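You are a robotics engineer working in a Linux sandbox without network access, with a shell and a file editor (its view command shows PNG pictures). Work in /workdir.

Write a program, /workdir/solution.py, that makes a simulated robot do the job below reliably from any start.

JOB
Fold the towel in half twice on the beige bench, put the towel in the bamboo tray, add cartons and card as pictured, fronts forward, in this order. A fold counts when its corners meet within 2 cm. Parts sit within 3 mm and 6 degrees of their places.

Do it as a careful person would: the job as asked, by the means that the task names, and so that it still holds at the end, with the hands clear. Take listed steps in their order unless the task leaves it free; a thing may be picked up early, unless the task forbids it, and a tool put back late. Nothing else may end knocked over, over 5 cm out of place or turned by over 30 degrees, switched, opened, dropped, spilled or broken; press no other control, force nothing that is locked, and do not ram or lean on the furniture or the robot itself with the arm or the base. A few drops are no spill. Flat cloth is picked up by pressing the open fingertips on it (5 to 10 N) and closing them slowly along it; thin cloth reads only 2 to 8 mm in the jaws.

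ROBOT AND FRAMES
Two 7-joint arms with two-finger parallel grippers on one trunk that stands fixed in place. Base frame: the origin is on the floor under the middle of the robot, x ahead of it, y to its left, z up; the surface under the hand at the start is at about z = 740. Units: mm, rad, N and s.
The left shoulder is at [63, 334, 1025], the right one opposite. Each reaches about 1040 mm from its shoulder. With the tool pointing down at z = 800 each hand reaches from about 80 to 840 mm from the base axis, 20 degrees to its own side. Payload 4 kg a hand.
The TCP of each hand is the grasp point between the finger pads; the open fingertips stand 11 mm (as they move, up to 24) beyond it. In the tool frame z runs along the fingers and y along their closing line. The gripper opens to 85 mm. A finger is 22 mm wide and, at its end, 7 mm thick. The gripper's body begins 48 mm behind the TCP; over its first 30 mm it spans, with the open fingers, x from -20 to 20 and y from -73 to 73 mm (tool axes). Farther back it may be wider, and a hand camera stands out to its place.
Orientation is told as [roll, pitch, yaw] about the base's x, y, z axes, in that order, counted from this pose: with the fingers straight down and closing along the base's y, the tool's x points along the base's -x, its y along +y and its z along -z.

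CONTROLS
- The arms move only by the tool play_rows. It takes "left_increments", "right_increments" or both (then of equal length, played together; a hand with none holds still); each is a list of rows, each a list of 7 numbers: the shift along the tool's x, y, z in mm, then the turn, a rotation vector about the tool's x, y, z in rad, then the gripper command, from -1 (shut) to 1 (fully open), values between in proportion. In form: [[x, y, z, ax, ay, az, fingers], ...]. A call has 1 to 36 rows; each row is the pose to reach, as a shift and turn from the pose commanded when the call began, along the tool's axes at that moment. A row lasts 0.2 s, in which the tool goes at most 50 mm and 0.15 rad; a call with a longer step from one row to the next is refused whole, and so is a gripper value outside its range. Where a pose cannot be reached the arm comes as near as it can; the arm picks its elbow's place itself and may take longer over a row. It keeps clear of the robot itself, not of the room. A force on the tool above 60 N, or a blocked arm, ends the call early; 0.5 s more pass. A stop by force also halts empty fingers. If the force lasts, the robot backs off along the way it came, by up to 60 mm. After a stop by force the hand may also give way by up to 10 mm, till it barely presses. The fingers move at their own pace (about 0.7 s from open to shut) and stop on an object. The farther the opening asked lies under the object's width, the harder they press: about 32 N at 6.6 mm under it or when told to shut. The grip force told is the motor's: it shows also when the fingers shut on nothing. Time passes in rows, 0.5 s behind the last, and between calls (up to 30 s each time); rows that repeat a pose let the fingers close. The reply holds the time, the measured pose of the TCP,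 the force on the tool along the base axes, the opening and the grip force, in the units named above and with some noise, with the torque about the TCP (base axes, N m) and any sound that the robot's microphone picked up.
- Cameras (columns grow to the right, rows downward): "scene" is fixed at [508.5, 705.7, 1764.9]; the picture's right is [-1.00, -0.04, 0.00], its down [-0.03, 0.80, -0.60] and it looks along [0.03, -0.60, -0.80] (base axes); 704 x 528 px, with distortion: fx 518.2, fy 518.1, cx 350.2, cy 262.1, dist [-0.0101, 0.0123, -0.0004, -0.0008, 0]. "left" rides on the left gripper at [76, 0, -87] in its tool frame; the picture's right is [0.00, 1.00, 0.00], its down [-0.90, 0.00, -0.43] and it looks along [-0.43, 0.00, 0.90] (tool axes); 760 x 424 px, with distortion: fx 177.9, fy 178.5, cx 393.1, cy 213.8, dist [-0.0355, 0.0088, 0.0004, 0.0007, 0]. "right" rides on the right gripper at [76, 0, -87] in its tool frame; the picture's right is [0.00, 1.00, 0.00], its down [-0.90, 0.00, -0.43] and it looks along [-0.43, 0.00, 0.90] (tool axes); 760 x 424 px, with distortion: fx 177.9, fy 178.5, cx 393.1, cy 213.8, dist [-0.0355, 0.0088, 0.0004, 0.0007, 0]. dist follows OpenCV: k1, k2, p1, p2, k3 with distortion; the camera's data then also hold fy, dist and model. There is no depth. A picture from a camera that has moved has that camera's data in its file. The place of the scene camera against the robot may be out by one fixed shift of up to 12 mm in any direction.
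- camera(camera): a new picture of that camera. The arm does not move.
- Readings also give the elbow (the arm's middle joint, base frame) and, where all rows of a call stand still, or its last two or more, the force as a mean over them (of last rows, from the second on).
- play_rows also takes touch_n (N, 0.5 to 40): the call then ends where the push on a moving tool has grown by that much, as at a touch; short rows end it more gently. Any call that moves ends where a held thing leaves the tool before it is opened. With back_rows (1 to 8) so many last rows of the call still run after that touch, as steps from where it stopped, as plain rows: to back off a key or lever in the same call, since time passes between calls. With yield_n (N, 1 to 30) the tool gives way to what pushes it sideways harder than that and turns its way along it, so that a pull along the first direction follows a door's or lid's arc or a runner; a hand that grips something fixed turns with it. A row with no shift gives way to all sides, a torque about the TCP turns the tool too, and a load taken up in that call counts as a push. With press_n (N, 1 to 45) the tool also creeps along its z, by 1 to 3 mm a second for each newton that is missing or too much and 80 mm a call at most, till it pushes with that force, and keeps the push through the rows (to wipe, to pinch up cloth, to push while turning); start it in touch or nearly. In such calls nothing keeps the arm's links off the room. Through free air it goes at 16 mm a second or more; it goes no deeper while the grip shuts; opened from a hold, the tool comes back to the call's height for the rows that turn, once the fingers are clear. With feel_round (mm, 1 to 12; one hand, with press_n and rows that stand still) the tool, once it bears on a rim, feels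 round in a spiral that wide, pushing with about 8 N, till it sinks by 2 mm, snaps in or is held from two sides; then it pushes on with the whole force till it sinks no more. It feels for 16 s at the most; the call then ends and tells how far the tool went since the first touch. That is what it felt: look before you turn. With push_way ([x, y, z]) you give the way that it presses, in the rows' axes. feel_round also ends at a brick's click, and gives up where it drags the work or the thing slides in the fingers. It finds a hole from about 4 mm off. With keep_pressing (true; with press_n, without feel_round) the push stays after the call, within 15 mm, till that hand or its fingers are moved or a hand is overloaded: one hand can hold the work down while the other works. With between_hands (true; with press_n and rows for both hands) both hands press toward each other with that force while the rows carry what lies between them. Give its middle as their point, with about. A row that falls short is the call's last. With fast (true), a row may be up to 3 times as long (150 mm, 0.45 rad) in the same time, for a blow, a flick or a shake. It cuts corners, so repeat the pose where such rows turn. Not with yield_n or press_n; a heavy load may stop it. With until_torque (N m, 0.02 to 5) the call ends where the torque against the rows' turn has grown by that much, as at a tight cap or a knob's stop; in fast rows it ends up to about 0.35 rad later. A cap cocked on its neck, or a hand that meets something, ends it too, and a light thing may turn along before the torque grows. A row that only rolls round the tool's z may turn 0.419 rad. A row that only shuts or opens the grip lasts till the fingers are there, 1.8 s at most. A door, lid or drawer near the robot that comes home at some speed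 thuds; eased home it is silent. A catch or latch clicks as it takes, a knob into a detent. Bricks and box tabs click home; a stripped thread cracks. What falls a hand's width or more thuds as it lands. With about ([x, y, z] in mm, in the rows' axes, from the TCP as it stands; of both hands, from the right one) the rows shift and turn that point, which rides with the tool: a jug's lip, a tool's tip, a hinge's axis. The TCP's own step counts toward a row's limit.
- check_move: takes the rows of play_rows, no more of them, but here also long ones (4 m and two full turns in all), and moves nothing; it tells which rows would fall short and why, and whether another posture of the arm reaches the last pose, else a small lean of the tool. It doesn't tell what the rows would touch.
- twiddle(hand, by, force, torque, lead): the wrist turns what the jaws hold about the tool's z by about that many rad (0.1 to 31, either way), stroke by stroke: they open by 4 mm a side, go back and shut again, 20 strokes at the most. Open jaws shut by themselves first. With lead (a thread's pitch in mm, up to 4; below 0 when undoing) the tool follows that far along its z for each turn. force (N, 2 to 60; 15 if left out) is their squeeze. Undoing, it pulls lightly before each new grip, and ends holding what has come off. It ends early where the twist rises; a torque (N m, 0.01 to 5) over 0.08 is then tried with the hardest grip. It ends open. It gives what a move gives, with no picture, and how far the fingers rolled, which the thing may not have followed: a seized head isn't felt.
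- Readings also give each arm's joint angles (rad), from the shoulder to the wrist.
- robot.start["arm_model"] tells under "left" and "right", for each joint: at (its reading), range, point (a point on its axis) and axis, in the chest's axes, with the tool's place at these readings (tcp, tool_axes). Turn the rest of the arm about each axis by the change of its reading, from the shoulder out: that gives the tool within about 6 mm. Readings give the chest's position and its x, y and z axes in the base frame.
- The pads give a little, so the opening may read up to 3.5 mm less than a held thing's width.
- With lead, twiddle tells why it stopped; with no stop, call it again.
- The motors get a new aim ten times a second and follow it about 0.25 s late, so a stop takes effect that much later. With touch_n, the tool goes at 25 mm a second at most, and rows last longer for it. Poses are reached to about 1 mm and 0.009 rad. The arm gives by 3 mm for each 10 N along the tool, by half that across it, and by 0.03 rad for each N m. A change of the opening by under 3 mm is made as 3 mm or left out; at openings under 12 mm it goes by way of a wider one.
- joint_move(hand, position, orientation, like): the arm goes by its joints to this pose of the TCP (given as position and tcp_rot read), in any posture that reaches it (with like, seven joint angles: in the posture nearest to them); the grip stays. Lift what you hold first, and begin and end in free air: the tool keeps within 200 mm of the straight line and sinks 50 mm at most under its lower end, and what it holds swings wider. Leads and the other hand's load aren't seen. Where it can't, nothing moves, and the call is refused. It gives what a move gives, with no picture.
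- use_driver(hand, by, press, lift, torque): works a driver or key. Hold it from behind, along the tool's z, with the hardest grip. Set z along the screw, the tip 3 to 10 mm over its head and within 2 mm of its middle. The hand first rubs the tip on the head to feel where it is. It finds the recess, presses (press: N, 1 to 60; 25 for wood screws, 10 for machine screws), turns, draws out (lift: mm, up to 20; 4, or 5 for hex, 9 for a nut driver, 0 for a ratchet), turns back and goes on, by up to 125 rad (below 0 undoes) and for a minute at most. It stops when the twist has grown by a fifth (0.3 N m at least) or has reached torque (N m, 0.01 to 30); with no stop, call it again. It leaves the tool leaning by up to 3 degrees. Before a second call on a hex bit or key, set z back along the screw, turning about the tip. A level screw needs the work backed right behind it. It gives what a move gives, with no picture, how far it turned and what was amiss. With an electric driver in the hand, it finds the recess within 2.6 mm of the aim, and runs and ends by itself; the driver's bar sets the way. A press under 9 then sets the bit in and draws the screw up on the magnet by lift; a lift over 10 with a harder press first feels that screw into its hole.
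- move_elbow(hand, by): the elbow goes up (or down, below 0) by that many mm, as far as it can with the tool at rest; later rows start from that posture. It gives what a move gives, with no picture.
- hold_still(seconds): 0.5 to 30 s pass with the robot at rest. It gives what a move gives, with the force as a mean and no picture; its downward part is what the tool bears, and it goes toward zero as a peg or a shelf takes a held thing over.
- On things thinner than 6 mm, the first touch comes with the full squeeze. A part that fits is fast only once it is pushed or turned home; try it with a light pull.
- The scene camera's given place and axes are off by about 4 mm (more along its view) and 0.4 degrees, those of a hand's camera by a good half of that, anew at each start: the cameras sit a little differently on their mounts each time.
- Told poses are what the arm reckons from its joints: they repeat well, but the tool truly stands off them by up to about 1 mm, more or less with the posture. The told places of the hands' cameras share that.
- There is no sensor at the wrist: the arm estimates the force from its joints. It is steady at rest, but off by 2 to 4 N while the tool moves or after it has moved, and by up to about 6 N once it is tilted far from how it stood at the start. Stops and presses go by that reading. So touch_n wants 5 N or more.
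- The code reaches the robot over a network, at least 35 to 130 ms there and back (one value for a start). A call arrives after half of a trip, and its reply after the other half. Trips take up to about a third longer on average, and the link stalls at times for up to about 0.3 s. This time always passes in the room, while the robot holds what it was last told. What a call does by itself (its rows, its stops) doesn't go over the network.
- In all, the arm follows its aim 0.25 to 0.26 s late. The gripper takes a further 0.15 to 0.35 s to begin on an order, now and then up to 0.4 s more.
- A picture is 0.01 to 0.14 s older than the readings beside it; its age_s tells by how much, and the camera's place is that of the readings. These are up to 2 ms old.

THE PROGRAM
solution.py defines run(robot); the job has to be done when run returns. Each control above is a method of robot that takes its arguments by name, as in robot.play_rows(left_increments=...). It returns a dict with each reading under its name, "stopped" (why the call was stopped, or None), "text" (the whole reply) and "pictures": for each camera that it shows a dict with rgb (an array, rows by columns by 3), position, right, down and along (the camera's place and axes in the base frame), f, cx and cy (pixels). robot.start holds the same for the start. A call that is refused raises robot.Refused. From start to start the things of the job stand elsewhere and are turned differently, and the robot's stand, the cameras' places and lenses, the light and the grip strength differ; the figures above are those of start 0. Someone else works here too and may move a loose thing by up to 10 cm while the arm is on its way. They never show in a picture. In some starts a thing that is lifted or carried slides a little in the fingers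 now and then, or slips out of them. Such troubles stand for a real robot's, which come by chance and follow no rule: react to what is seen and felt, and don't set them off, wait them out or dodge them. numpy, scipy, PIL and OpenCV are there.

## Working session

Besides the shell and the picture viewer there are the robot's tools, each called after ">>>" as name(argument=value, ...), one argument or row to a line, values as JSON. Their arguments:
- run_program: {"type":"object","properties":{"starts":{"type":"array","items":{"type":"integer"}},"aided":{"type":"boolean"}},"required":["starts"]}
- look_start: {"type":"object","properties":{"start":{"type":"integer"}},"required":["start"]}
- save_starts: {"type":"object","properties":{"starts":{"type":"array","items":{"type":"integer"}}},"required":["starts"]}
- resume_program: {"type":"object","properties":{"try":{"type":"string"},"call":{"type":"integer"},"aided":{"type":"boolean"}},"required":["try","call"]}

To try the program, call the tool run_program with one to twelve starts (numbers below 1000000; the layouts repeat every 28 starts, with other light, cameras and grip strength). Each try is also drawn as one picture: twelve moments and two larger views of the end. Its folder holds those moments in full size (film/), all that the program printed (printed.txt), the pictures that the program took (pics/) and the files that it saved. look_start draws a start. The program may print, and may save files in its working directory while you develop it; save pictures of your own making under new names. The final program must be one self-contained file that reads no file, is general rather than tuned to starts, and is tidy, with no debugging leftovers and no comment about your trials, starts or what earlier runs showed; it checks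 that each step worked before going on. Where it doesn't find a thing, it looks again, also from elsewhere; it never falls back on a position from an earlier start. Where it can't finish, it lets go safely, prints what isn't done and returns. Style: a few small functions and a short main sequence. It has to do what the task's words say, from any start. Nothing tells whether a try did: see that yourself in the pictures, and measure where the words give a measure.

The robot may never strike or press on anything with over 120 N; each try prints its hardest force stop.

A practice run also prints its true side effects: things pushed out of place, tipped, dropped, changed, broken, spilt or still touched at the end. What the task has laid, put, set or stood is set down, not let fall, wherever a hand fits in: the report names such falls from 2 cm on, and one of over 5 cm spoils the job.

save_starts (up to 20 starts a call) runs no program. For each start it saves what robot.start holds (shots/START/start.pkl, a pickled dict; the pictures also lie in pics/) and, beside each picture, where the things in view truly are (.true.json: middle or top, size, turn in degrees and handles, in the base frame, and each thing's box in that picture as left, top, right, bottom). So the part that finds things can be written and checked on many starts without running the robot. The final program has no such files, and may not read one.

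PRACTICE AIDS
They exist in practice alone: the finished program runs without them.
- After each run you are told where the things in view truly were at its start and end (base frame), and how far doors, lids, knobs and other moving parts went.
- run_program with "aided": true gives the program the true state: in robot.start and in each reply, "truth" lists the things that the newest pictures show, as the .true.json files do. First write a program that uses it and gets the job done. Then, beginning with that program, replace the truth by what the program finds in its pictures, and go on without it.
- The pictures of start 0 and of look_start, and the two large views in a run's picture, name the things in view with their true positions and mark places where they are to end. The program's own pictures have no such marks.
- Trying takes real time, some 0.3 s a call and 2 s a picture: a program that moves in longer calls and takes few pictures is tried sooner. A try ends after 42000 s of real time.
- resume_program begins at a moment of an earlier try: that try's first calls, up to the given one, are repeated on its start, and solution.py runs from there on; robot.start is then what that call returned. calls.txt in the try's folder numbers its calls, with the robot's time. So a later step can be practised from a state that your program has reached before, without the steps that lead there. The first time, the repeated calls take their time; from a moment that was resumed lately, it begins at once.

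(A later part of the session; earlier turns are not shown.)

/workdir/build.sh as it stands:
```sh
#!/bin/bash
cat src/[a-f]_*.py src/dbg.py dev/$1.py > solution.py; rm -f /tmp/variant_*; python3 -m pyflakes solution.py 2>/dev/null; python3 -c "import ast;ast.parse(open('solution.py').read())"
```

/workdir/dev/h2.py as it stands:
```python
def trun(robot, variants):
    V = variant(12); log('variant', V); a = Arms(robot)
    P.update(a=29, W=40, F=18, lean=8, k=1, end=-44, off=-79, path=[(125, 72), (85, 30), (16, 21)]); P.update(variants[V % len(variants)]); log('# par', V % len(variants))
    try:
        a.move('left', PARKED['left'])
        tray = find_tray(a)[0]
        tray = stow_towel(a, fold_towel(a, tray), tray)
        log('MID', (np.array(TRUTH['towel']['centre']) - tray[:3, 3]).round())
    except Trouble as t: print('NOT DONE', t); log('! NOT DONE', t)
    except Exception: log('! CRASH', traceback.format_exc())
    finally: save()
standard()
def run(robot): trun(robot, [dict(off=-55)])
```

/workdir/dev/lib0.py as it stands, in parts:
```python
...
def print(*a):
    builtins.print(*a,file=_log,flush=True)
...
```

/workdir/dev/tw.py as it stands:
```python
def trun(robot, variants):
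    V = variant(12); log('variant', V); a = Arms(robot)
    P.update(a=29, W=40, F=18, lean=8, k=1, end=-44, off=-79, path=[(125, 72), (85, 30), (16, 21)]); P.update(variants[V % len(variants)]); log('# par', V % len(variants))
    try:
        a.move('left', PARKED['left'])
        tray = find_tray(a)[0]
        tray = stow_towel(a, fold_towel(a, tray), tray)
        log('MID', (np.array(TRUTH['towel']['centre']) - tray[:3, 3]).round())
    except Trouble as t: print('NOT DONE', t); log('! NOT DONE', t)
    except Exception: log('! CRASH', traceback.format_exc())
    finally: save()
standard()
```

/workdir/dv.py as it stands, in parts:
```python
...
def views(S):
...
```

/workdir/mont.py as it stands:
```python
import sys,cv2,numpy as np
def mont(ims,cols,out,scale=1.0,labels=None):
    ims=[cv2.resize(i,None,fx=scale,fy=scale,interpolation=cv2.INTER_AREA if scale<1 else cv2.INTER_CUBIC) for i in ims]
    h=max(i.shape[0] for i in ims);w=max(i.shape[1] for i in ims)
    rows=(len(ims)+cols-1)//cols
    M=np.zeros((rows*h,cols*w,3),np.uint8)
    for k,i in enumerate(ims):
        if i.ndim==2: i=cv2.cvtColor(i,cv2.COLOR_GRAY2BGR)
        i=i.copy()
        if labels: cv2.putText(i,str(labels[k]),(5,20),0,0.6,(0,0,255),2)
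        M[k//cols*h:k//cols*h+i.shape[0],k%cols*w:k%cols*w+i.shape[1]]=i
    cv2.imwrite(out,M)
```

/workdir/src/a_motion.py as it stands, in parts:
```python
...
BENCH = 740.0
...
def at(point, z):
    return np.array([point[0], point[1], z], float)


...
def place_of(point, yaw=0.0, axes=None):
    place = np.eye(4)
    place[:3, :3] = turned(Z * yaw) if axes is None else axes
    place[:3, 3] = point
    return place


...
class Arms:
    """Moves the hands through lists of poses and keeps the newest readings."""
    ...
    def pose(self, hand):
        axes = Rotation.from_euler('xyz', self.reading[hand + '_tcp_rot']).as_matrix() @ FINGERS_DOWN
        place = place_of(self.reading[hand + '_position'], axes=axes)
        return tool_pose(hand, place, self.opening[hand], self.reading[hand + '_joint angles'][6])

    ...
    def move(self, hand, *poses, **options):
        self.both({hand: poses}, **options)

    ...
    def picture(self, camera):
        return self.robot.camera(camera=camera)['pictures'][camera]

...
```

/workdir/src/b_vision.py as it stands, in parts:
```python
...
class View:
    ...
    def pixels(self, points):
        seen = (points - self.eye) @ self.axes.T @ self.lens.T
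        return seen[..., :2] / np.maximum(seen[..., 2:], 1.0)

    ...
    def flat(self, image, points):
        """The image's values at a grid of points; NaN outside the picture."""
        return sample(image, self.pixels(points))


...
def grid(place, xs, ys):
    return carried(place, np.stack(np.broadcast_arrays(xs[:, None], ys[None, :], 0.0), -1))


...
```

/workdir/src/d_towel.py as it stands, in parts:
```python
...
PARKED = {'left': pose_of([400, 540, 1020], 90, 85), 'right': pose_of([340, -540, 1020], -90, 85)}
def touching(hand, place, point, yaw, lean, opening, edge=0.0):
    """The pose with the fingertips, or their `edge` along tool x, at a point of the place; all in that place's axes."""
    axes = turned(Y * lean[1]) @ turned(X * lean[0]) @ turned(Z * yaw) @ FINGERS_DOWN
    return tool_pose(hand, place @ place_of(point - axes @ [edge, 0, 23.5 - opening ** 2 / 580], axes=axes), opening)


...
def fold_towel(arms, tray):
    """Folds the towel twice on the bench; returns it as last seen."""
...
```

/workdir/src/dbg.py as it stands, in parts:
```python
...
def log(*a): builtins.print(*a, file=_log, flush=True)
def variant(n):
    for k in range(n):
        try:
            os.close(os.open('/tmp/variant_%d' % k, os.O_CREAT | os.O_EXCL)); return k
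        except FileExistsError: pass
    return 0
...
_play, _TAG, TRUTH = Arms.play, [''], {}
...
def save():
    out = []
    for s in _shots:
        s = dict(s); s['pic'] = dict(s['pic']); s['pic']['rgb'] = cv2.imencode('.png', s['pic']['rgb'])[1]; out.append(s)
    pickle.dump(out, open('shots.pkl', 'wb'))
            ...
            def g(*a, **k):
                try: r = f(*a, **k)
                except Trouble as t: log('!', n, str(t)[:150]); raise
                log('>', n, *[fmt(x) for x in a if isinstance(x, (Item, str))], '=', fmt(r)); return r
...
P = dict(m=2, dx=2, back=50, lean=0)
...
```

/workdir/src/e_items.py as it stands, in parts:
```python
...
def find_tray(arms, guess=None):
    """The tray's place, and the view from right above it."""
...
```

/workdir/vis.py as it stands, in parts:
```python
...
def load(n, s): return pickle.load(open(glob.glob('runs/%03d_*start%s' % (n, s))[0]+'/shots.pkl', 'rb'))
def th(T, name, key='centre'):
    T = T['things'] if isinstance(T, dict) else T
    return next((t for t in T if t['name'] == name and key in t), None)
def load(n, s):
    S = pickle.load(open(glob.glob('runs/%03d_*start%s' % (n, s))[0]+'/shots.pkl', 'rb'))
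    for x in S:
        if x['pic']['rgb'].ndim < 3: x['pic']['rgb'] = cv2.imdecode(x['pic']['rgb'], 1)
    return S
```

```bash
cd /workdir && cat dev/tw.py > dev/h2.py; echo "def run(robot): trun(robot, [dict(off=-95, end=-43)])" >> dev/h2.py; ./build.sh h2
```

```text
(no output)
```

>>> run_program(
  starts=[40,41,43,44,45,47,48,51,52,56,57,58],
  aided=true,
)

```text
start 40: the program ran to its end; ended at 123 s after 53 calls; force stops 0; side effects: none; picture: runs/031_start40/film.png
truly, at the start (base frame, mm): towel middle [493.0, 146.0, 743.0], its own corners [[363.0, 326.0, 745.0], [312.0, 16.0, 743.0], [627.0, -33.0, 743.0], [675.0, 276.0, 743.0]], 100% lying open; beige bench top [665.0, -30.0, 740.0], turned -90.0 degrees; bamboo tray top [423.0, -252.0, 745.0], turned -90.0 degrees; price card middle [341.0, -418.0, 776.0], turned -166.0 degrees; small cream carton middle [630.0, -483.0, 785.0], turned 64.0 degrees; large wash carton middle [448.0, -439.0, 807.0], turned 95.0 degrees; price card rest middle [341.0, -418.0, 751.0], turned -166.0 degrees; header card middle [665.0, -689.0, 841.0], turned 0.0 degrees; bamboo tray middle [444.0, -252.0, 755.0], turned -90.0 degrees; lane divider middle [665.0, -730.0, 798.0], turned 0.0 degrees; card rest middle [665.0, -710.0, 755.0], turned 0.0 degrees
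truly, at the end (base frame, mm): towel middle [422.0, -250.0, 759.0], its own corners [[491.0, -181.0, 748.0], [495.0, -177.0, 769.0], [491.0, -167.0, 759.0], [498.0, -175.0, 753.0]], 25% lying open; beige bench top [665.0, -30.0, 740.0], turned -90.0 degrees; bamboo tray top [423.0, -252.0, 745.0], turned -90.0 degrees; price card middle [341.0, -418.0, 776.0], turned -166.0 degrees; small cream carton middle [630.0, -483.0, 785.0], turned 64.0 degrees; large wash carton middle [448.0, -439.0, 807.0], turned 95.0 degrees; bamboo tray middle [444.0, -252.0, 755.0], turned -90.0 degrees; price card rest middle [341.0, -418.0, 751.0], turned -166.0 degrees; leaflet middle [803.0, -136.0, 873.0], turned -89.0 degrees

start 41: the program ran to its end; ended at 117 s after 53 calls; force stops 0; side effects: none; picture: runs/031_start41/film.png
truly, at the start (base frame, mm): towel middle [494.0, 181.0, 743.0], its own corners [[353.0, 353.0, 745.0], [321.0, 41.0, 743.0], [638.0, 10.0, 743.0], [668.0, 322.0, 743.0]], 100% lying open; beige bench top [665.0, 70.0, 740.0], turned -90.0 degrees; bamboo tray top [423.0, -152.0, 745.0], turned -90.0 degrees; price card middle [344.0, -312.0, 776.0], turned -177.0 degrees; small cream carton middle [633.0, -309.0, 785.0], turned -91.0 degrees; large wash carton middle [457.0, -330.0, 807.0], turned 172.0 degrees; price card rest middle [344.0, -312.0, 751.0], turned -177.0 degrees; bamboo tray middle [444.0, -152.0, 755.0], turned -90.0 degrees; header card middle [665.0, -589.0, 841.0], turned 0.0 degrees; lane divider middle [665.0, -630.0, 798.0], turned 0.0 degrees; card rest middle [665.0, -610.0, 755.0], turned 0.0 degrees
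truly, at the end (base frame, mm): towel middle [421.0, -150.0, 758.0], its own corners [[491.0, -73.0, 748.0], [489.0, -78.0, 767.0], [487.0, -65.0, 759.0], [493.0, -68.0, 753.0]], 25% lying open; beige bench top [665.0, 70.0, 740.0], turned -90.0 degrees; bamboo tray top [423.0, -152.0, 745.0], turned -90.0 degrees; price card middle [344.0, -312.0, 776.0], turned -177.0 degrees; small cream carton middle [633.0, -309.0, 785.0], turned -91.0 degrees; large wash carton middle [457.0, -330.0, 807.0], turned 172.0 degrees; bamboo tray middle [444.0, -152.0, 755.0], turned -90.0 degrees; price card rest middle [344.0, -312.0, 751.0], turned -177.0 degrees

start 43: the program ran to its end; ended at 125 s after 53 calls; force stops 0; side effects: none; picture: runs/031_start43/film.png
truly, at the start (base frame, mm): towel middle [677.0, 185.0, 743.0], its own corners [[532.0, 354.0, 745.0], [508.0, 41.0, 743.0], [825.0, 18.0, 743.0], [847.0, 330.0, 743.0]], 100% lying open; beige bench top [865.0, 20.0, 740.0], turned -90.0 degrees; bamboo tray top [623.0, -202.0, 745.0], turned -90.0 degrees; price card middle [544.0, -380.0, 776.0], turned -177.0 degrees; small cream carton middle [765.0, -378.0, 785.0], turned -124.0 degrees; large wash carton middle [665.0, -380.0, 807.0], turned -45.0 degrees
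truly, at the end (base frame, mm): towel middle [620.0, -199.0, 759.0], its own corners [[697.0, -126.0, 748.0], [691.0, -128.0, 769.0], [692.0, -119.0, 760.0], [701.0, -124.0, 753.0]], 25% lying open; beige bench top [865.0, 20.0, 740.0], turned -90.0 degrees; bamboo tray top [623.0, -202.0, 745.0], turned -90.0 degrees; price card middle [544.0, -380.0, 776.0], turned -177.0 degrees; small cream carton middle [765.0, -378.0, 785.0], turned -124.0 degrees; large wash carton middle [665.0, -380.0, 807.0], turned -45.0 degrees; bamboo tray middle [644.0, -202.0, 755.0], turned -90.0 degrees; price card rest middle [544.0, -380.0, 751.0], turned -177.0 degrees

start 44: the program ran to its end; ended at 121 s after 53 calls; force stops 0; side effects: none; picture: runs/031_start44/film.png
truly, at the start (base frame, mm): towel middle [487.0, 307.0, 743.0], its own corners [[293.0, 415.0, 745.0], [377.0, 113.0, 743.0], [683.0, 200.0, 743.0], [597.0, 501.0, 743.0]], 100% lying open; beige bench top [665.0, 120.0, 740.0], turned -90.0 degrees; bamboo tray top [423.0, -102.0, 745.0], turned -90.0 degrees; price card middle [314.0, -299.0, 776.0], turned 179.0 degrees; small cream carton middle [660.0, -177.0, 785.0], turned -142.0 degrees; large wash carton middle [526.0, -267.0, 807.0], turned 1.0 degrees; bamboo tray middle [444.0, -102.0, 755.0], turned -90.0 degrees; price card rest middle [314.0, -299.0, 751.0], turned 179.0 degrees; header card middle [665.0, -539.0, 841.0], turned 0.0 degrees; leaflet middle [879.0, 35.0, 873.0], turned -77.0 degrees
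truly, at the end (base frame, mm): towel middle [423.0, -101.0, 759.0], its own corners [[494.0, -27.0, 748.0], [496.0, -35.0, 766.0], [498.0, -24.0, 759.0], [501.0, -25.0, 753.0]], 23% lying open; beige bench top [665.0, 120.0, 740.0], turned -90.0 degrees; bamboo tray top [423.0, -102.0, 745.0], turned -90.0 degrees; price card middle [314.0, -299.0, 776.0], turned 179.0 degrees; small cream carton middle [660.0, -177.0, 785.0], turned -142.0 degrees; large wash carton middle [526.0, -267.0, 807.0], turned 1.0 degrees; bamboo tray middle [443.0, -102.0, 755.0], turned -90.0 degrees; price card rest middle [314.0, -299.0, 751.0], turned 179.0 degrees

start 45: the program ran to its end; ended at 112 s after 54 calls; force stops 0; side effects: none; picture: runs/031_start45/film.png
truly, at the start (base frame, mm): towel middle [606.0, 210.0, 743.0], its own corners [[485.0, 396.0, 745.0], [419.0, 89.0, 743.0], [730.0, 25.0, 743.0], [794.0, 331.0, 743.0]], 100% lying open; beige bench top [765.0, 70.0, 740.0], turned -90.0 degrees; bamboo tray top [523.0, -152.0, 745.0], turned -90.0 degrees; price card middle [428.0, -338.0, 776.0], turned 175.0 degrees; small cream carton middle [555.0, -330.0, 785.0], turned 86.0 degrees; large wash carton middle [639.0, -322.0, 807.0], turned 101.0 degrees; bamboo tray middle [544.0, -152.0, 755.0], turned -90.0 degrees; new bud box middle [680.0, -735.0, 778.0], turned -86.0 degrees
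truly, at the end (base frame, mm): towel middle [521.0, -150.0, 758.0], its own corners [[592.0, -74.0, 748.0], [596.0, -83.0, 767.0], [593.0, -69.0, 759.0], [599.0, -70.0, 753.0]], 25% lying open; beige bench top [765.0, 70.0, 740.0], turned -90.0 degrees; bamboo tray top [523.0, -152.0, 745.0], turned -90.0 degrees; price card middle [428.0, -338.0, 776.0], turned 175.0 degrees; small cream carton middle [555.0, -330.0, 785.0], turned 86.0 degrees; large wash carton middle [639.0, -322.0, 807.0], turned 101.0 degrees; bamboo tray middle [544.0, -152.0, 755.0], turned -90.0 degrees; price card rest middle [428.0, -338.0, 751.0], turned 175.0 degrees; leaflet middle [926.0, -24.0, 873.0], turned -75.0 degrees

start 47: the program ran to its end; ended at 112 s after 54 calls; force stops 0; side effects: none; picture: runs/031_start47/film.png
truly, at the start (base frame, mm): towel middle [540.0, 141.0, 743.0], its own corners [[372.0, 287.0, 745.0], [393.0, -26.0, 743.0], [710.0, -3.0, 743.0], [687.0, 309.0, 743.0]], 100% lying open; beige bench top [715.0, -30.0, 740.0], turned -90.0 degrees; bamboo tray top [473.0, -252.0, 745.0], turned -90.0 degrees; price card middle [424.0, -411.0, 776.0], turned 173.0 degrees; small cream carton middle [551.0, -434.0, 785.0], turned -160.0 degrees; large wash carton middle [384.0, -480.0, 807.0], turned 98.0 degrees; header card middle [715.0, -689.0, 841.0], turned 0.0 degrees; price card rest middle [424.0, -411.0, 751.0], turned 173.0 degrees; lane divider middle [715.0, -730.0, 798.0], turned 0.0 degrees; card rest middle [715.0, -710.0, 755.0], turned 0.0 degrees; bamboo tray middle [494.0, -252.0, 755.0], turned -90.0 degrees; new bud box middle [630.0, -835.0, 778.0], turned -86.0 degrees; new bud box middle [718.0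, -835.0, 778.0], turned 93.0 degrees
truly, at the end (base frame, mm): towel middle [473.0, -246.0, 758.0], its own corners [[540.0, -163.0, 748.0], [534.0, -167.0, 769.0], [532.0, -157.0, 760.0], [542.0, -163.0, 754.0]], 25% lying open; beige bench top [715.0, -30.0, 740.0], turned -90.0 degrees; bamboo tray top [473.0, -252.0, 745.0], turned -90.0 degrees; price card middle [424.0, -411.0, 776.0], turned 173.0 degrees; small cream carton middle [551.0, -434.0, 785.0], turned -160.0 degrees; large wash carton middle [384.0, -480.0, 807.0], turned 98.0 degrees; bamboo tray middle [494.0, -252.0, 755.0], turned -90.0 degrees; price card rest middle [424.0, -411.0, 751.0], turned 173.0 degrees; leaflet middle [892.0, -164.0, 873.0], turned -90.0 degrees

start 48: the program ran to its end; ended at 114 s after 53 calls; force stops 0; side effects: none; picture: runs/031_start48/film.png
truly, at the start (base frame, mm): towel middle [562.0, 146.0, 743.0], its own corners [[411.0, 309.0, 745.0], [398.0, -5.0, 743.0], [716.0, -15.0, 743.0], [726.0, 297.0, 743.0]], 100% lying open; beige bench top [765.0, 20.0, 740.0], turned -90.0 degrees; bamboo tray top [523.0, -202.0, 745.0], turned -90.0 degrees; price card middle [511.0, -384.0, 776.0], turned 176.0 degrees; small cream carton middle [737.0, -341.0, 785.0], turned -87.0 degrees; large wash carton middle [633.0, -369.0, 807.0], turned 56.0 degrees; bamboo tray middle [544.0, -202.0, 755.0], turned -90.0 degrees; new bud box middle [680.0, -785.0, 778.0], turned -86.0 degrees
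truly, at the end (base frame, mm): towel middle [523.0, -202.0, 758.0], its own corners [[594.0, -124.0, 748.0], [603.0, -142.0, 766.0], [591.0, -119.0, 760.0], [600.0, -121.0, 753.0]], 25% lying open; beige bench top [765.0, 20.0, 740.0], turned -90.0 degrees; bamboo tray top [523.0, -202.0, 745.0], turned -90.0 degrees; price card middle [511.0, -384.0, 776.0], turned 176.0 degrees; small cream carton middle [737.0, -341.0, 785.0], turned -87.0 degrees; large wash carton middle [633.0, -369.0, 807.0], turned 56.0 degrees; bamboo tray middle [544.0, -202.0, 755.0], turned -90.0 degrees; price card rest middle [511.0, -384.0, 751.0], turned 176.0 degrees

start 51: the program ran to its end; ended at 116 s after 53 calls; force stops 0; side effects: none; picture: runs/031_start51/film.png
truly, at the start (base frame, mm): towel middle [612.0, 263.0, 743.0], its own corners [[449.0, 414.0, 745.0], [460.0, 101.0, 743.0], [777.0, 113.0, 743.0], [765.0, 426.0, 743.0]], 100% lying open; beige bench top [765.0, 120.0, 740.0], turned -90.0 degrees; bamboo tray top [523.0, -102.0, 745.0], turned -90.0 degrees; price card middle [431.0, -292.0, 776.0], turned 169.0 degrees; small cream carton middle [548.0, -267.0, 785.0], turned -158.0 degrees; large wash carton middle [704.0, -269.0, 807.0], turned 51.0 degrees; bamboo tray middle [544.0, -102.0, 755.0], turned -90.0 degrees
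truly, at the end (base frame, mm): towel middle [521.0, -102.0, 758.0], its own corners [[592.0, -25.0, 748.0], [594.0, -39.0, 766.0], [596.0, -23.0, 760.0], [602.0, -24.0, 752.0]], 26% lying open; beige bench top [765.0, 120.0, 740.0], turned -90.0 degrees; bamboo tray top [523.0, -102.0, 745.0], turned -90.0 degrees; price card middle [431.0, -292.0, 776.0], turned 169.0 degrees; small cream carton middle [548.0, -267.0, 785.0], turned -158.0 degrees; large wash carton middle [704.0, -269.0, 807.0], turned 51.0 degrees; bamboo tray middle [544.0, -102.0, 755.0], turned -90.0 degrees; price card rest middle [431.0, -292.0, 751.0], turned 169.0 degrees; leaflet middle [942.0, -97.0, 873.0], turned -87.0 degrees

start 52: the program ran to its end; ended at 114 s after 53 calls; force stops 0; side effects: none; picture: runs/031_start52/film.png
truly, at the start (base frame, mm): towel middle [568.0, 138.0, 743.0], its own corners [[395.0, 278.0, 745.0], [427.0, -35.0, 743.0], [743.0, 0.0, 743.0], [709.0, 311.0, 743.0]], 100% lying open; beige bench top [765.0, 20.0, 740.0], turned -90.0 degrees; bamboo tray top [523.0, -202.0, 745.0], turned -90.0 degrees; price card middle [418.0, -363.0, 776.0], turned 161.0 degrees; small cream carton middle [650.0, -415.0, 785.0], turned 19.0 degrees; large wash carton middle [539.0, -364.0, 807.0], turned 37.0 degrees; price card rest middle [418.0, -363.0, 751.0], turned 161.0 degrees; bamboo tray middle [544.0, -202.0, 755.0], turned -90.0 degrees
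truly, at the end (base frame, mm): towel middle [523.0, -201.0, 759.0], its own corners [[597.0, -133.0, 748.0], [592.0, -127.0, 768.0], [596.0, -124.0, 760.0], [607.0, -130.0, 752.0]], 25% lying open; beige bench top [765.0, 20.0, 740.0], turned -90.0 degrees; bamboo tray top [523.0, -202.0, 745.0], turned -90.0 degrees; price card middle [418.0, -363.0, 776.0], turned 161.0 degrees; small cream carton middle [650.0, -415.0, 785.0], turned 19.0 degrees; large wash carton middle [539.0, -364.0, 807.0], turned 37.0 degrees; bamboo tray middle [544.0, -202.0, 755.0], turned -90.0 degrees; price card rest middle [418.0, -363.0, 751.0], turned 161.0 degrees; leaflet middle [919.0, -121.0, 873.0], turned -77.0 degrees

start 56: the program ran to its end; ended at 119 s after 51 calls; force stops 0; side effects: none; picture: runs/031_start56/film.png
truly, at the start (base frame, mm): towel middle [617.0, 112.0, 743.0], its own corners [[423.0, 222.0, 745.0], [506.0, -81.0, 743.0], [812.0, 5.0, 743.0], [728.0, 306.0, 743.0]], 100% lying open; beige bench top [815.0, -30.0, 740.0], turned -90.0 degrees; bamboo tray top [573.0, -252.0, 745.0], turned -90.0 degrees; price card middle [474.0, -442.0, 776.0], turned 169.0 degrees; small cream carton middle [756.0, -421.0, 785.0], turned 124.0 degrees; large wash carton middle [592.0, -397.0, 807.0], turned -86.0 degrees; price card rest middle [474.0, -442.0, 751.0], turned 169.0 degrees; bamboo tray middle [594.0, -252.0, 755.0], turned -90.0 degrees
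truly, at the end (base frame, mm): towel middle [573.0, -248.0, 760.0], its own corners [[645.0, -178.0, 748.0], [648.0, -184.0, 767.0], [647.0, -171.0, 759.0], [652.0, -175.0, 753.0]], 23% lying open; beige bench top [815.0, -30.0, 740.0], turned -90.0 degrees; bamboo tray top [573.0, -252.0, 745.0], turned -90.0 degrees; price card middle [474.0, -442.0, 776.0], turned 169.0 degrees; small cream carton middle [756.0, -421.0, 785.0], turned 124.0 degrees; large wash carton middle [592.0, -397.0, 807.0], turned -86.0 degrees; bamboo tray middle [594.0, -252.0, 755.0], turned -90.0 degrees; price card rest middle [474.0, -442.0, 751.0], turned 169.0 degrees

start 57: the program ran to its end; ended at 120 s after 51 calls; force stops 0; side effects: none; picture: runs/031_start57/film.png
truly, at the start (base frame, mm): towel middle [524.0, 121.0, 743.0], its own corners [[333.0, 235.0, 745.0], [408.0, -69.0, 743.0], [716.0, 8.0, 743.0], [640.0, 312.0, 743.0]], 100% lying open; beige bench top [715.0, -30.0, 740.0], turned -90.0 degrees; bamboo tray top [473.0, -252.0, 745.0], turned -90.0 degrees; price card middle [403.0, -424.0, 776.0], turned 172.0 degrees; small cream carton middle [722.0, -379.0, 785.0], turned 31.0 degrees; large wash carton middle [497.0, -431.0, 807.0], turned 138.0 degrees; price card rest middle [403.0, -424.0, 751.0], turned 172.0 degrees; header card middle [715.0, -689.0, 841.0], turned 0.0 degrees; bamboo tray middle [494.0, -252.0, 755.0], turned -90.0 degrees; lane divider middle [715.0, -730.0, 798.0], turned 0.0 degrees; card rest middle [715.0, -710.0, 755.0], turned 0.0 degrees; new bud box middle [630.0, -835.0, 778.0], turned -86.0 degrees
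truly, at the end (base frame, mm): towel middle [473.0, -248.0, 758.0], its own corners [[545.0, -172.0, 748.0], [546.0, -183.0, 766.0], [548.0, -170.0, 759.0], [553.0, -172.0, 753.0]], 25% lying open; beige bench top [715.0, -30.0, 740.0], turned -90.0 degrees; bamboo tray top [473.0, -252.0, 745.0], turned -90.0 degrees; price card middle [403.0, -424.0, 776.0], turned 172.0 degrees; small cream carton middle [722.0, -379.0, 785.0], turned 31.0 degrees; large wash carton middle [497.0, -431.0, 807.0], turned 138.0 degrees; bamboo tray middle [493.0, -252.0, 755.0], turned -90.0 degrees; price card rest middle [403.0, -424.0, 751.0], turned 172.0 degrees

start 58: the program ran to its end; ended at 130 s after 59 calls; force stops 0; side effects: none; picture: runs/031_start58/film.png
truly, at the start (base frame, mm): towel middle [651.0, 139.0, 743.0], its own corners [[453.0, 240.0, 745.0], [549.0, -59.0, 743.0], [851.0, 41.0, 743.0], [753.0, 338.0, 743.0]], 100% lying open; beige bench top [815.0, -30.0, 740.0], turned -90.0 degrees; bamboo tray top [573.0, -252.0, 745.0], turned -90.0 degrees; price card middle [493.0, -417.0, 776.0], turned -179.0 degrees; small cream carton middle [596.0, -431.0, 785.0], turned 150.0 degrees; large wash carton middle [499.0, -487.0, 807.0], turned -133.0 degrees; price card rest middle [493.0, -417.0, 751.0], turned -179.0 degrees; bamboo tray middle [594.0, -252.0, 755.0], turned -90.0 degrees
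truly, at the end (base frame, mm): towel middle [571.0, -249.0, 758.0], its own corners [[644.0, -170.0, 748.0], [645.0, -185.0, 767.0], [644.0, -171.0, 760.0], [653.0, -173.0, 752.0]], 25% lying open; beige bench top [815.0, -30.0, 740.0], turned -90.0 degrees; bamboo tray top [573.0, -252.0, 745.0], turned -90.0 degrees; price card middle [493.0, -417.0, 776.0], turned -179.0 degrees; small cream carton middle [596.0, -431.0, 785.0], turned 150.0 degrees; large wash carton middle [499.0, -487.0, 807.0], turned -133.0 degrees; bamboo tray middle [594.0, -252.0, 755.0], turned -90.0 degrees; price card rest middle [493.0, -417.0, 751.0], turned -179.0 degrees
```

```bash
cd /workdir; python3 tw.py 031
```

```text
variant ('031', '0')
   40 [3,9,7]    y 8,16,7     x 0,-5,6    z23 | dy -4,-2,-1   dx 4,5,1      | 17 14  [-0  1 19] laid -2,-1,0
   41 [5,7,7]    y 0,13,7     x 1,-7,4    z22 | dy -5,-5,-2   dx -3,3,-2    | 15 13  [-2  1 18] laid -5,-6,-2
   43 [4,9,7]    y 7,16,8     x -2,-9,3   z23 | dy -9,-9,-6   dx -4,4,1     | 18 11  [-2  2 20] laid -9,-10,-7
   44 [7,8,7]    y -5,8,7     x 3,1,6     z21 | dy -3,-5,-5   dx -1,3,1     | 13 11  [ 2  0 18] laid -2,-5,-4
   45 [7,6,7]    y -3,11,8    x 5,-2,8    z22 | dy -6,-6,-4   dx -1,3,-1    | 16 14  [ 0  2 19] laid -7,-7,-5
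   47 [6,7,7]    y 9,17,6     x -2,-8,4   z23 | dy -13,-11,-6 dx -4,0,-2    | 19 12  [ 0  7 18] laid -12,-12,-6
   48 [6,7,7]    y -15,11,8   x 5,-10,5   z21 | dy -3,-6,-5   dx 4,7,1      | 30 26  [-2  0 18] laid -2,-6,-5
   51 [10,6,6]   y -11,8,8    x 1,-1,7    z21 | dy -3,-6,-7   dx 1,5,3      | 20 17  [-1  0 16] laid -2,-6,-7
   52 [7,8,7]    y 9,16,7     x -4,-6,10  z23 | dy -3,-7,-4   dx -1,5,0     | 18 15  [ 1 -0 19] laid -3,-7,-4
   56 [5,7,7]    y -4,10,8    x 6,-2,6    z21 | dy -2,-3,-5   dx -3,4,1     | 16 13  [ 0  3 20] laid -1,-3,-4
   57 [4,6,7]    y -4,9,7     x 1,0,7     z21 | dy -7,-7,-7   dx 0,3,1      | 13 13  [-0  4 18] laid -6,-7,-7
   58 [6,9,7]    y 1,13,9     x -2,-8,6   z22 | dy -16,-14,-12 dx 3,8,3      | 15 15  [-1  3 18] laid -16,-15,-12
    fold y [-0.7 12.3  7.5] sd [7.5 3.2 0.8] x [ 1.  -4.8  6. ] sd [3.1 3.6 1.8]
    move y [-6.2 -6.8 -5.3] sd [4.2 3.2 2.7] x [-0.4  4.2  0.6] sd [2.8 2.  1.6]
```

```bash
cd /workdir && cat > /tmp/a.py <<'E'
exec(open('dv.py').read())
ims=[];lab=[]
for n,s in ((31,48),(31,51),(28,7),(31,47)):
    S=load(n,s); views(S)
    k=[i for i,x in enumerate(S) if x['tag']=='view:fold_again'][-1]
    for x in (S[k-1],S[k+1]):
        T=th(x['truth'],'towel'); O=np.array(T['own_corners'])
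        v=x['v']; c=O[0]+[-80,-75,0] if x is S[k+1] else O[1]+[-80,80,0]
        pts=grid(place_of(at(c,762 if x is S[k+1] else 750)),np.arange(105,-105,-0.66),np.arange(105,-105,-0.66))
        im=np.nan_to_num(v.flat(v.rgb,pts)); g=im[...,1]+im[...,2]; m=np.median(g[80:240,80:240])
        ims.append(np.clip((g/m-0.6)*255/0.6,0,255).astype('u1'));lab.append('%d %s %.0f'%(s,(O[1]-O[0])[:2].astype(int),T['top_z']))
        if x is S[k-1]:
            ims.append(cv2.resize(S[k]['pic']['rgb'][120:320,293:493,::-1],(319,319),interpolation=cv2.INTER_CUBIC)); lab.append('')
    x=S[k+2]; c=x['v'].pixels(x['pose']['right'][:3]+[0,40,-20]).astype(int)
    ims.append(cv2.resize(x['pic']['rgb'][max(c[1]-35,0):c[1]+35,c[0]-35:c[0]+35,::-1],(319,319),interpolation=cv2.INTER_CUBIC)); lab.append('')
mont(ims,4,'v/a.png',1.0,lab)
E
python3 /tmp/a.py
```

```text
(no output)
```

View /workdir/v/a.png

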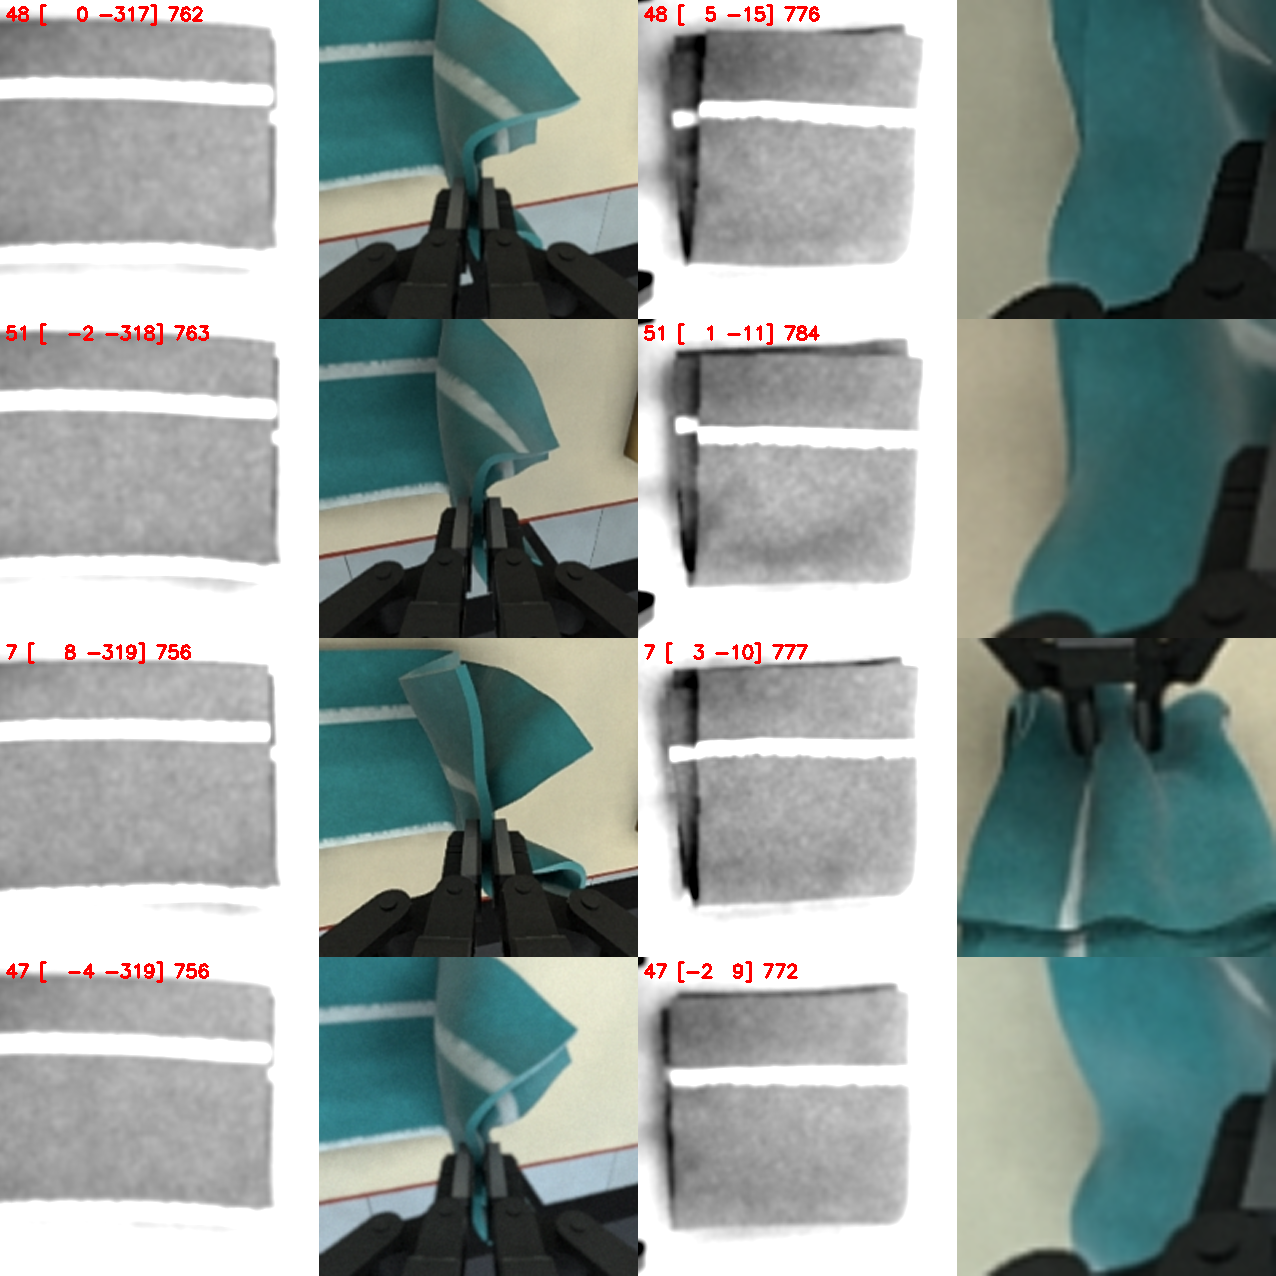

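```bash
cd /workdir && cat dev/tw.py > dev/h3.py; cat >> dev/h3.py <<'E'
def rel_now(a):
    a.move('left', look); a.picture('left', 'probe')
    O = np.array(TRUTH['towel']['own_corners'], float); return O
def run(robot):
    global look
    V = variant(12); log('variant', V); a = Arms(robot)
    P.update(a=29, W=40, F=18, lean=8, k=V % 2, end=-44, off=-70)
    try:
        a.move('left', PARKED['left'])
        tray = find_tray(a)[0]
        c = fold_towel(a, tray); look = a.pose('left')
        O = np.array(TRUTH['towel']['own_corners'], float)
        hs = [[22, 19, 15, 11], [19, 15, 11, 22], [15, 11, 22, 19]][V % 3]
        for h in hs:
            corner = place_of(at(O[1], BENCH))
            f = lambda along, height: touching('left', corner, np.array([-25, along - 30, height]), 180, (0, 0), 0)
            a.move('left', f(0, 50)); a.move('left', f(0, h), f(0, h), step=15); F = a.reading['left_ft_force'][2]
            a.move('left', f(4, h), f(8, h), f(8, h), f(8, h + 10), f(8, 50), step=15)
            N = rel_now(a)
            log('ST h', h, 'F', F, 'before', (O[1:] - O[0])[:, 1].astype(int).tolist(), 'z', int(O[1, 2] - 740), 'moved y', (N - O)[:, 1].astype(int).tolist(), 'x', (N - O)[:, 0].astype(int).tolist()); O = N
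    except Trouble as t: print('NOT DONE', t); log('! NOT DONE', t)
    except Exception: log('! CRASH', traceback.format_exc())
    finally: save()
E
./build.sh h3
```

```text
(no output)
```

>>> run_program(
  starts=[59,60,61,62,63,64,65,66,67],
  aided=true,
)

```text
start 59: the program ran to its end; ended at 117 s after 54 calls; force stops 0; side effects: none; picture: runs/032_start59/film.png
truly, at the start (base frame, mm): towel middle [526.0, 126.0, 743.0], its own corners [[338.0, 245.0, 745.0], [405.0, -61.0, 743.0], [715.0, 9.0, 743.0], [647.0, 314.0, 743.0]], 100% lying open; beige bench top [715.0, -30.0, 740.0], turned -90.0 degrees; bamboo tray top [473.0, -252.0, 745.0], turned -90.0 degrees; price card middle [388.0, -424.0, 776.0], turned 162.0 degrees; small cream carton middle [663.0, -411.0, 785.0], turned 87.0 degrees; large wash carton middle [511.0, -423.0, 807.0], turned 144.0 degrees; price card rest middle [388.0, -424.0, 751.0], turned 162.0 degrees; header card middle [715.0, -689.0, 841.0], turned 0.0 degrees; bamboo tray middle [494.0, -252.0, 755.0], turned -90.0 degrees; lane divider middle [715.0, -730.0, 798.0], turned 0.0 degrees; card rest middle [715.0, -710.0, 755.0], turned 0.0 degrees; new bud box middle [630.0, -835.0, 778.0], turned -86.0 degrees; new bud box middle [718.0, -835.0, 778.0], turned 93.0 degrees
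truly, at the end (base frame, mm): towel middle [452.0, 254.0, 752.0], its own corners [[513.0, 336.0, 743.0], [520.0, 331.0, 766.0], [518.0, 337.0, 754.0], [517.0, 344.0, 748.0]], 27% lying open; beige bench top [715.0, -30.0, 740.0], turned -90.0 degrees; bamboo tray top [473.0, -252.0, 745.0], turned -90.0 degrees; price card middle [388.0, -424.0, 776.0], turned 162.0 degrees; small cream carton middle [663.0, -411.0, 785.0], turned 87.0 degrees; large wash carton middle [511.0, -423.0, 807.0], turned 144.0 degrees; price card rest middle [388.0, -424.0, 751.0], turned 162.0 degrees; bamboo tray middle [494.0, -252.0, 755.0], turned -90.0 degrees; header card middle [715.0, -689.0, 841.0], turned 0.0 degrees

start 60: the program ran to its end; ended at 124 s after 54 calls; force stops 0; side effects: none; picture: runs/032_start60/film.png
truly, at the start (base frame, mm): towel middle [578.0, 143.0, 743.0], its own corners [[384.0, 252.0, 745.0], [468.0, -51.0, 743.0], [772.0, 36.0, 747.0], [688.0, 337.0, 743.0]], 100% lying open; beige bench top [715.0, 20.0, 740.0], turned -90.0 degrees; bamboo tray top [473.0, -202.0, 745.0], turned -90.0 degrees; price card middle [404.0, -374.0, 776.0], turned -147.0 degrees; small cream carton middle [732.0, -422.0, 785.0], turned -94.0 degrees; large wash carton middle [579.0, -371.0, 807.0], turned -95.0 degrees; bamboo tray middle [494.0, -202.0, 755.0], turned -90.0 degrees; new bud box middle [630.0, -785.0, 778.0], turned -86.0 degrees
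truly, at the end (base frame, mm): towel middle [451.0, 266.0, 752.0], its own corners [[514.0, 343.0, 743.0], [518.0, 347.0, 769.0], [514.0, 356.0, 754.0], [520.0, 351.0, 747.0]], 27% lying open; beige bench top [715.0, 20.0, 740.0], turned -90.0 degrees; bamboo tray top [473.0, -202.0, 745.0], turned -90.0 degrees; price card middle [404.0, -374.0, 776.0], turned -147.0 degrees; small cream carton middle [732.0, -422.0, 785.0], turned -94.0 degrees; large wash carton middle [579.0, -371.0, 807.0], turned -95.0 degrees; price card rest middle [404.0, -374.0, 751.0], turned -147.0 degrees; header card middle [715.0, -639.0, 841.0], turned 0.0 degrees; new bud box middle [630.0, -785.0, 778.0], turned -86.0 degrees

start 61: the program ran to its end; ended at 123 s after 56 calls; force stops 0; side effects: none; picture: runs/032_start61/film.png
truly, at the start (base frame, mm): towel middle [650.0, 209.0, 743.0], its own corners [[480.0, 353.0, 745.0], [505.0, 40.0, 743.0], [822.0, 67.0, 743.0], [795.0, 379.0, 743.0]], 100% lying open; beige bench top [865.0, 20.0, 740.0], turned -90.0 degrees; bamboo tray top [623.0, -202.0, 745.0], turned -90.0 degrees; price card middle [555.0, -375.0, 776.0], turned 157.0 degrees; small cream carton middle [759.0, -373.0, 785.0], turned 21.0 degrees; large wash carton middle [654.0, -386.0, 807.0], turned -5.0 degrees; bamboo tray middle [644.0, -202.0, 755.0], turned -90.0 degrees
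truly, at the end (base frame, mm): towel middle [598.0, 319.0, 752.0], its own corners [[659.0, 401.0, 743.0], [665.0, 391.0, 764.0], [663.0, 407.0, 754.0], [665.0, 408.0, 748.0]], 27% lying open; beige bench top [865.0, 20.0, 740.0], turned -90.0 degrees; bamboo tray top [623.0, -202.0, 745.0], turned -90.0 degrees; price card middle [555.0, -375.0, 776.0], turned 157.0 degrees; small cream carton middle [759.0, -373.0, 785.0], turned 21.0 degrees; large wash carton middle [654.0, -386.0, 807.0], turned -5.0 degrees; price card rest middle [555.0, -375.0, 751.0], turned 157.0 degrees

start 62: the program ran to its end; ended at 119 s after 56 calls; force stops 0; side effects: none; picture: runs/032_start62/film.png
truly, at the start (base frame, mm): towel middle [623.0, 165.0, 743.0], its own corners [[454.0, 309.0, 745.0], [478.0, -4.0, 743.0], [795.0, 23.0, 743.0], [768.0, 335.0, 743.0]], 100% lying open; beige bench top [765.0, 20.0, 740.0], turned -90.0 degrees; bamboo tray top [523.0, -202.0, 745.0], turned -90.0 degrees; price card middle [552.0, -389.0, 776.0], turned 165.0 degrees; small cream carton middle [698.0, -366.0, 785.0], turned -73.0 degrees; large wash carton middle [422.0, -434.0, 807.0], turned -178.0 degrees; bamboo tray middle [544.0, -202.0, 755.0], turned -90.0 degrees
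truly, at the end (base frame, mm): towel middle [500.0, 264.0, 752.0], its own corners [[561.0, 347.0, 743.0], [569.0, 336.0, 762.0], [567.0, 351.0, 754.0], [565.0, 354.0, 748.0]], 27% lying open; beige bench top [765.0, 20.0, 740.0], turned -90.0 degrees; bamboo tray top [523.0, -202.0, 745.0], turned -90.0 degrees; price card middle [552.0, -389.0, 776.0], turned 165.0 degrees; small cream carton middle [698.0, -366.0, 785.0], turned -73.0 degrees; large wash carton middle [422.0, -434.0, 807.0], turned -178.0 degrees; price card rest middle [552.0, -389.0, 751.0], turned 165.0 degrees

start 63: the program ran to its end; ended at 114 s after 58 calls; force stops 0; side effects: none; picture: runs/032_start63/film.png
truly, at the start (base frame, mm): towel middle [504.0, 204.0, 743.0], its own corners [[318.0, 326.0, 745.0], [381.0, 18.0, 743.0], [692.0, 84.0, 743.0], [627.0, 390.0, 743.0]], 100% lying open; beige bench top [665.0, 20.0, 740.0], turned -90.0 degrees; bamboo tray top [423.0, -202.0, 745.0], turned -90.0 degrees; price card middle [328.0, -382.0, 776.0], turned -167.0 degrees; small cream carton middle [472.0, -424.0, 785.0], turned -136.0 degrees; large wash carton middle [609.0, -399.0, 807.0], turned -103.0 degrees; header card middle [665.0, -639.0, 841.0], turned 0.0 degrees; lane divider middle [665.0, -680.0, 798.0], turned 0.0 degrees; card rest middle [665.0, -660.0, 755.0], turned 0.0 degrees; new bud box middle [580.0, -785.0, 778.0], turned -86.0 degrees; new bud box middle [668.0, -785.0, 778.0], turned 93.0 degrees; bamboo tray middle [444.0, -202.0, 755.0], turned -90.0 degrees; price card rest middle [328.0, -382.0, 751.0], turned -167.0 degrees; new bud box middle [756.0, -785.0, 778.0], turned -96.0 degrees
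truly, at the end (base frame, mm): towel middle [450.0, 265.0, 752.0], its own corners [[511.0, 346.0, 743.0], [518.0, 340.0, 764.0], [515.0, 353.0, 754.0], [516.0, 354.0, 748.0]], 27% lying open; beige bench top [665.0, 20.0, 740.0], turned -90.0 degrees; bamboo tray top [423.0, -202.0, 745.0], turned -90.0 degrees; price card middle [328.0, -382.0, 776.0], turned -167.0 degrees; small cream carton middle [472.0, -424.0, 785.0], turned -136.0 degrees; large wash carton middle [609.0, -399.0, 807.0], turned -103.0 degrees; price card rest middle [328.0, -382.0, 751.0], turned -167.0 degrees; header card middle [665.0, -639.0, 841.0], turned 0.0 degrees; new bud box middle [580.0, -785.0, 778.0], turned -86.0 degrees; lane divider middle [665.0, -680.0, 798.0], turned 0.0 degrees; card rest middle [665.0, -660.0, 755.0], turned 0.0 degrees

start 64: the program ran to its end; ended at 121 s after 58 calls; force stops 0; side effects: none; picture: runs/032_start64/film.png
truly, at the start (base frame, mm): towel middle [609.0, 125.0, 743.0], its own corners [[422.0, 245.0, 745.0], [487.0, -62.0, 743.0], [798.0, 7.0, 743.0], [731.0, 312.0, 743.0]], 100% lying open; beige bench top [765.0, -30.0, 740.0], turned -90.0 degrees; bamboo tray top [523.0, -252.0, 745.0], turned -90.0 degrees; price card middle [487.0, -408.0, 776.0], turned 180.0 degrees; small cream carton middle [753.0, -345.0, 785.0], turned -110.0 degrees; large wash carton middle [617.0, -409.0, 807.0], turned -164.0 degrees; price card rest middle [487.0, -408.0, 751.0], turned 180.0 degrees; bamboo tray middle [544.0, -252.0, 755.0], turned -90.0 degrees; header card middle [765.0, -689.0, 841.0], turned 0.0 degrees
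truly, at the end (base frame, mm): towel middle [499.0, 262.0, 752.0], its own corners [[555.0, 346.0, 743.0], [569.0, 338.0, 761.0], [564.0, 351.0, 753.0], [560.0, 354.0, 747.0]], 27% lying open; beige bench top [765.0, -30.0, 740.0], turned -90.0 degrees; price card middle [487.0, -408.0, 776.0], turned 180.0 degrees; small cream carton middle [753.0, -345.0, 785.0], turned -110.0 degrees; large wash carton middle [617.0, -409.0, 807.0], turned -164.0 degrees; price card rest middle [487.0, -408.0, 751.0], turned 180.0 degrees

start 65: the program ran to its end; ended at 125 s after 57 calls; force stops 0; side effects: none; picture: runs/032_start65/film.png
truly, at the start (base frame, mm): towel middle [494.0, 117.0, 743.0], its own corners [[324.0, 259.0, 745.0], [350.0, -53.0, 743.0], [667.0, -24.0, 743.0], [638.0, 287.0, 743.0]], 100% lying open; beige bench top [665.0, -80.0, 740.0], turned -90.0 degrees; bamboo tray top [423.0, -302.0, 745.0], turned -90.0 degrees; price card middle [329.0, -455.0, 776.0], turned -166.0 degrees; small cream carton middle [513.0, -485.0, 785.0], turned -134.0 degrees; large wash carton middle [638.0, -426.0, 807.0], turned 122.0 degrees; price card rest middle [329.0, -455.0, 751.0], turned -166.0 degrees; bamboo tray middle [444.0, -302.0, 755.0], turned -90.0 degrees
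truly, at the end (base frame, mm): towel middle [453.0, 261.0, 752.0], its own corners [[519.0, 338.0, 743.0], [522.0, 337.0, 766.0], [520.0, 347.0, 754.0], [523.0, 346.0, 748.0]], 26% lying open; bamboo tray top [423.0, -302.0, 745.0], turned -90.0 degrees; price card middle [329.0, -455.0, 776.0], turned -166.0 degrees; small cream carton middle [513.0, -485.0, 785.0], turned -134.0 degrees; large wash carton middle [638.0, -426.0, 807.0], turned 122.0 degrees; price card rest middle [329.0, -455.0, 751.0], turned -166.0 degrees; bamboo tray middle [444.0, -302.0, 755.0], turned -90.0 degrees; header card middle [665.0, -739.0, 841.0], turned 0.0 degrees

start 66: the program ran to its end; ended at 112 s after 53 calls; force stops 0; side effects: none; picture: runs/032_start66/film.png
truly, at the start (base frame, mm): towel middle [507.0, 238.0, 743.0], its own corners [[329.0, 371.0, 745.0], [373.0, 60.0, 743.0], [687.0, 107.0, 743.0], [641.0, 416.0, 743.0]], 100% lying open; beige bench top [665.0, 120.0, 740.0], turned -90.0 degrees; bamboo tray top [423.0, -102.0, 745.0], turned -90.0 degrees; price card middle [335.0, -291.0, 776.0], turned 174.0 degrees; small cream carton middle [667.0, -275.0, 785.0], turned 3.0 degrees; large wash carton middle [585.0, -337.0, 807.0], turned 108.0 degrees; price card rest middle [335.0, -291.0, 751.0], turned 174.0 degrees; bamboo tray middle [444.0, -102.0, 755.0], turned -90.0 degrees; header card middle [665.0, -539.0, 841.0], turned 0.0 degrees
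truly, at the end (base frame, mm): towel middle [452.0, 304.0, 752.0], its own corners [[516.0, 388.0, 743.0], [521.0, 374.0, 762.0], [512.0, 395.0, 755.0], [520.0, 395.0, 748.0]], 27% lying open; beige bench top [665.0, 120.0, 740.0], turned -90.0 degrees; bamboo tray top [423.0, -102.0, 745.0], turned -90.0 degrees; small cream carton middle [667.0, -275.0, 785.0], turned 3.0 degrees; large wash carton middle [585.0, -337.0, 807.0], turned 108.0 degrees; price card rest middle [335.0, -291.0, 751.0], turned 174.0 degrees; new bud box middle [580.0, -685.0, 778.0], turned -86.0 degrees; header card middle [665.0, -539.0, 841.0], turned 0.0 degrees; lane divider middle [665.0, -580.0, 798.0], turned 0.0 degrees; card rest middle [665.0, -560.0, 755.0], turned 0.0 degrees; new bud box middle [668.0, -685.0, 778.0], turned 93.0 degrees

start 67: the program ran to its end; ended at 121 s after 56 calls; force stops 0; side effects: none; picture: runs/032_start67/film.png
truly, at the start (base frame, mm): towel middle [515.0, 68.0, 743.0], its own corners [[356.0, 223.0, 745.0], [359.0, -91.0, 743.0], [677.0, -86.0, 743.0], [672.0, 227.0, 743.0]], 100% lying open; beige bench top [715.0, -80.0, 740.0], turned -90.0 degrees; bamboo tray top [473.0, -302.0, 745.0], turned -90.0 degrees; price card middle [369.0, -469.0, 776.0], turned 176.0 degrees; small cream carton middle [708.0, -384.0, 785.0], turned 146.0 degrees; large wash carton middle [446.0, -531.0, 807.0], turned -180.0 degrees; price card rest middle [369.0, -469.0, 751.0], turned 176.0 degrees; header card middle [715.0, -739.0, 841.0], turned 0.0 degrees; bamboo tray middle [494.0, -302.0, 755.0], turned -90.0 degrees; lane divider middle [715.0, -780.0, 798.0], turned 0.0 degrees; card rest middle [715.0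, -760.0, 755.0], turned 0.0 degrees
truly, at the end (base frame, mm): towel middle [451.0, 255.0, 752.0], its own corners [[514.0, 335.0, 743.0], [516.0, 335.0, 766.0], [508.0, 345.0, 755.0], [518.0, 343.0, 748.0]], 27% lying open; beige bench top [715.0, -80.0, 740.0], turned -90.0 degrees; bamboo tray top [473.0, -302.0, 745.0], turned -90.0 degrees; price card middle [369.0, -469.0, 776.0], turned 176.0 degrees; small cream carton middle [708.0, -384.0, 785.0], turned 146.0 degrees; large wash carton middle [446.0, -531.0, 807.0], turned -180.0 degrees; price card rest middle [369.0, -469.0, 751.0], turned 176.0 degrees; bamboo tray middle [494.0, -302.0, 755.0], turned -90.0 degrees
```

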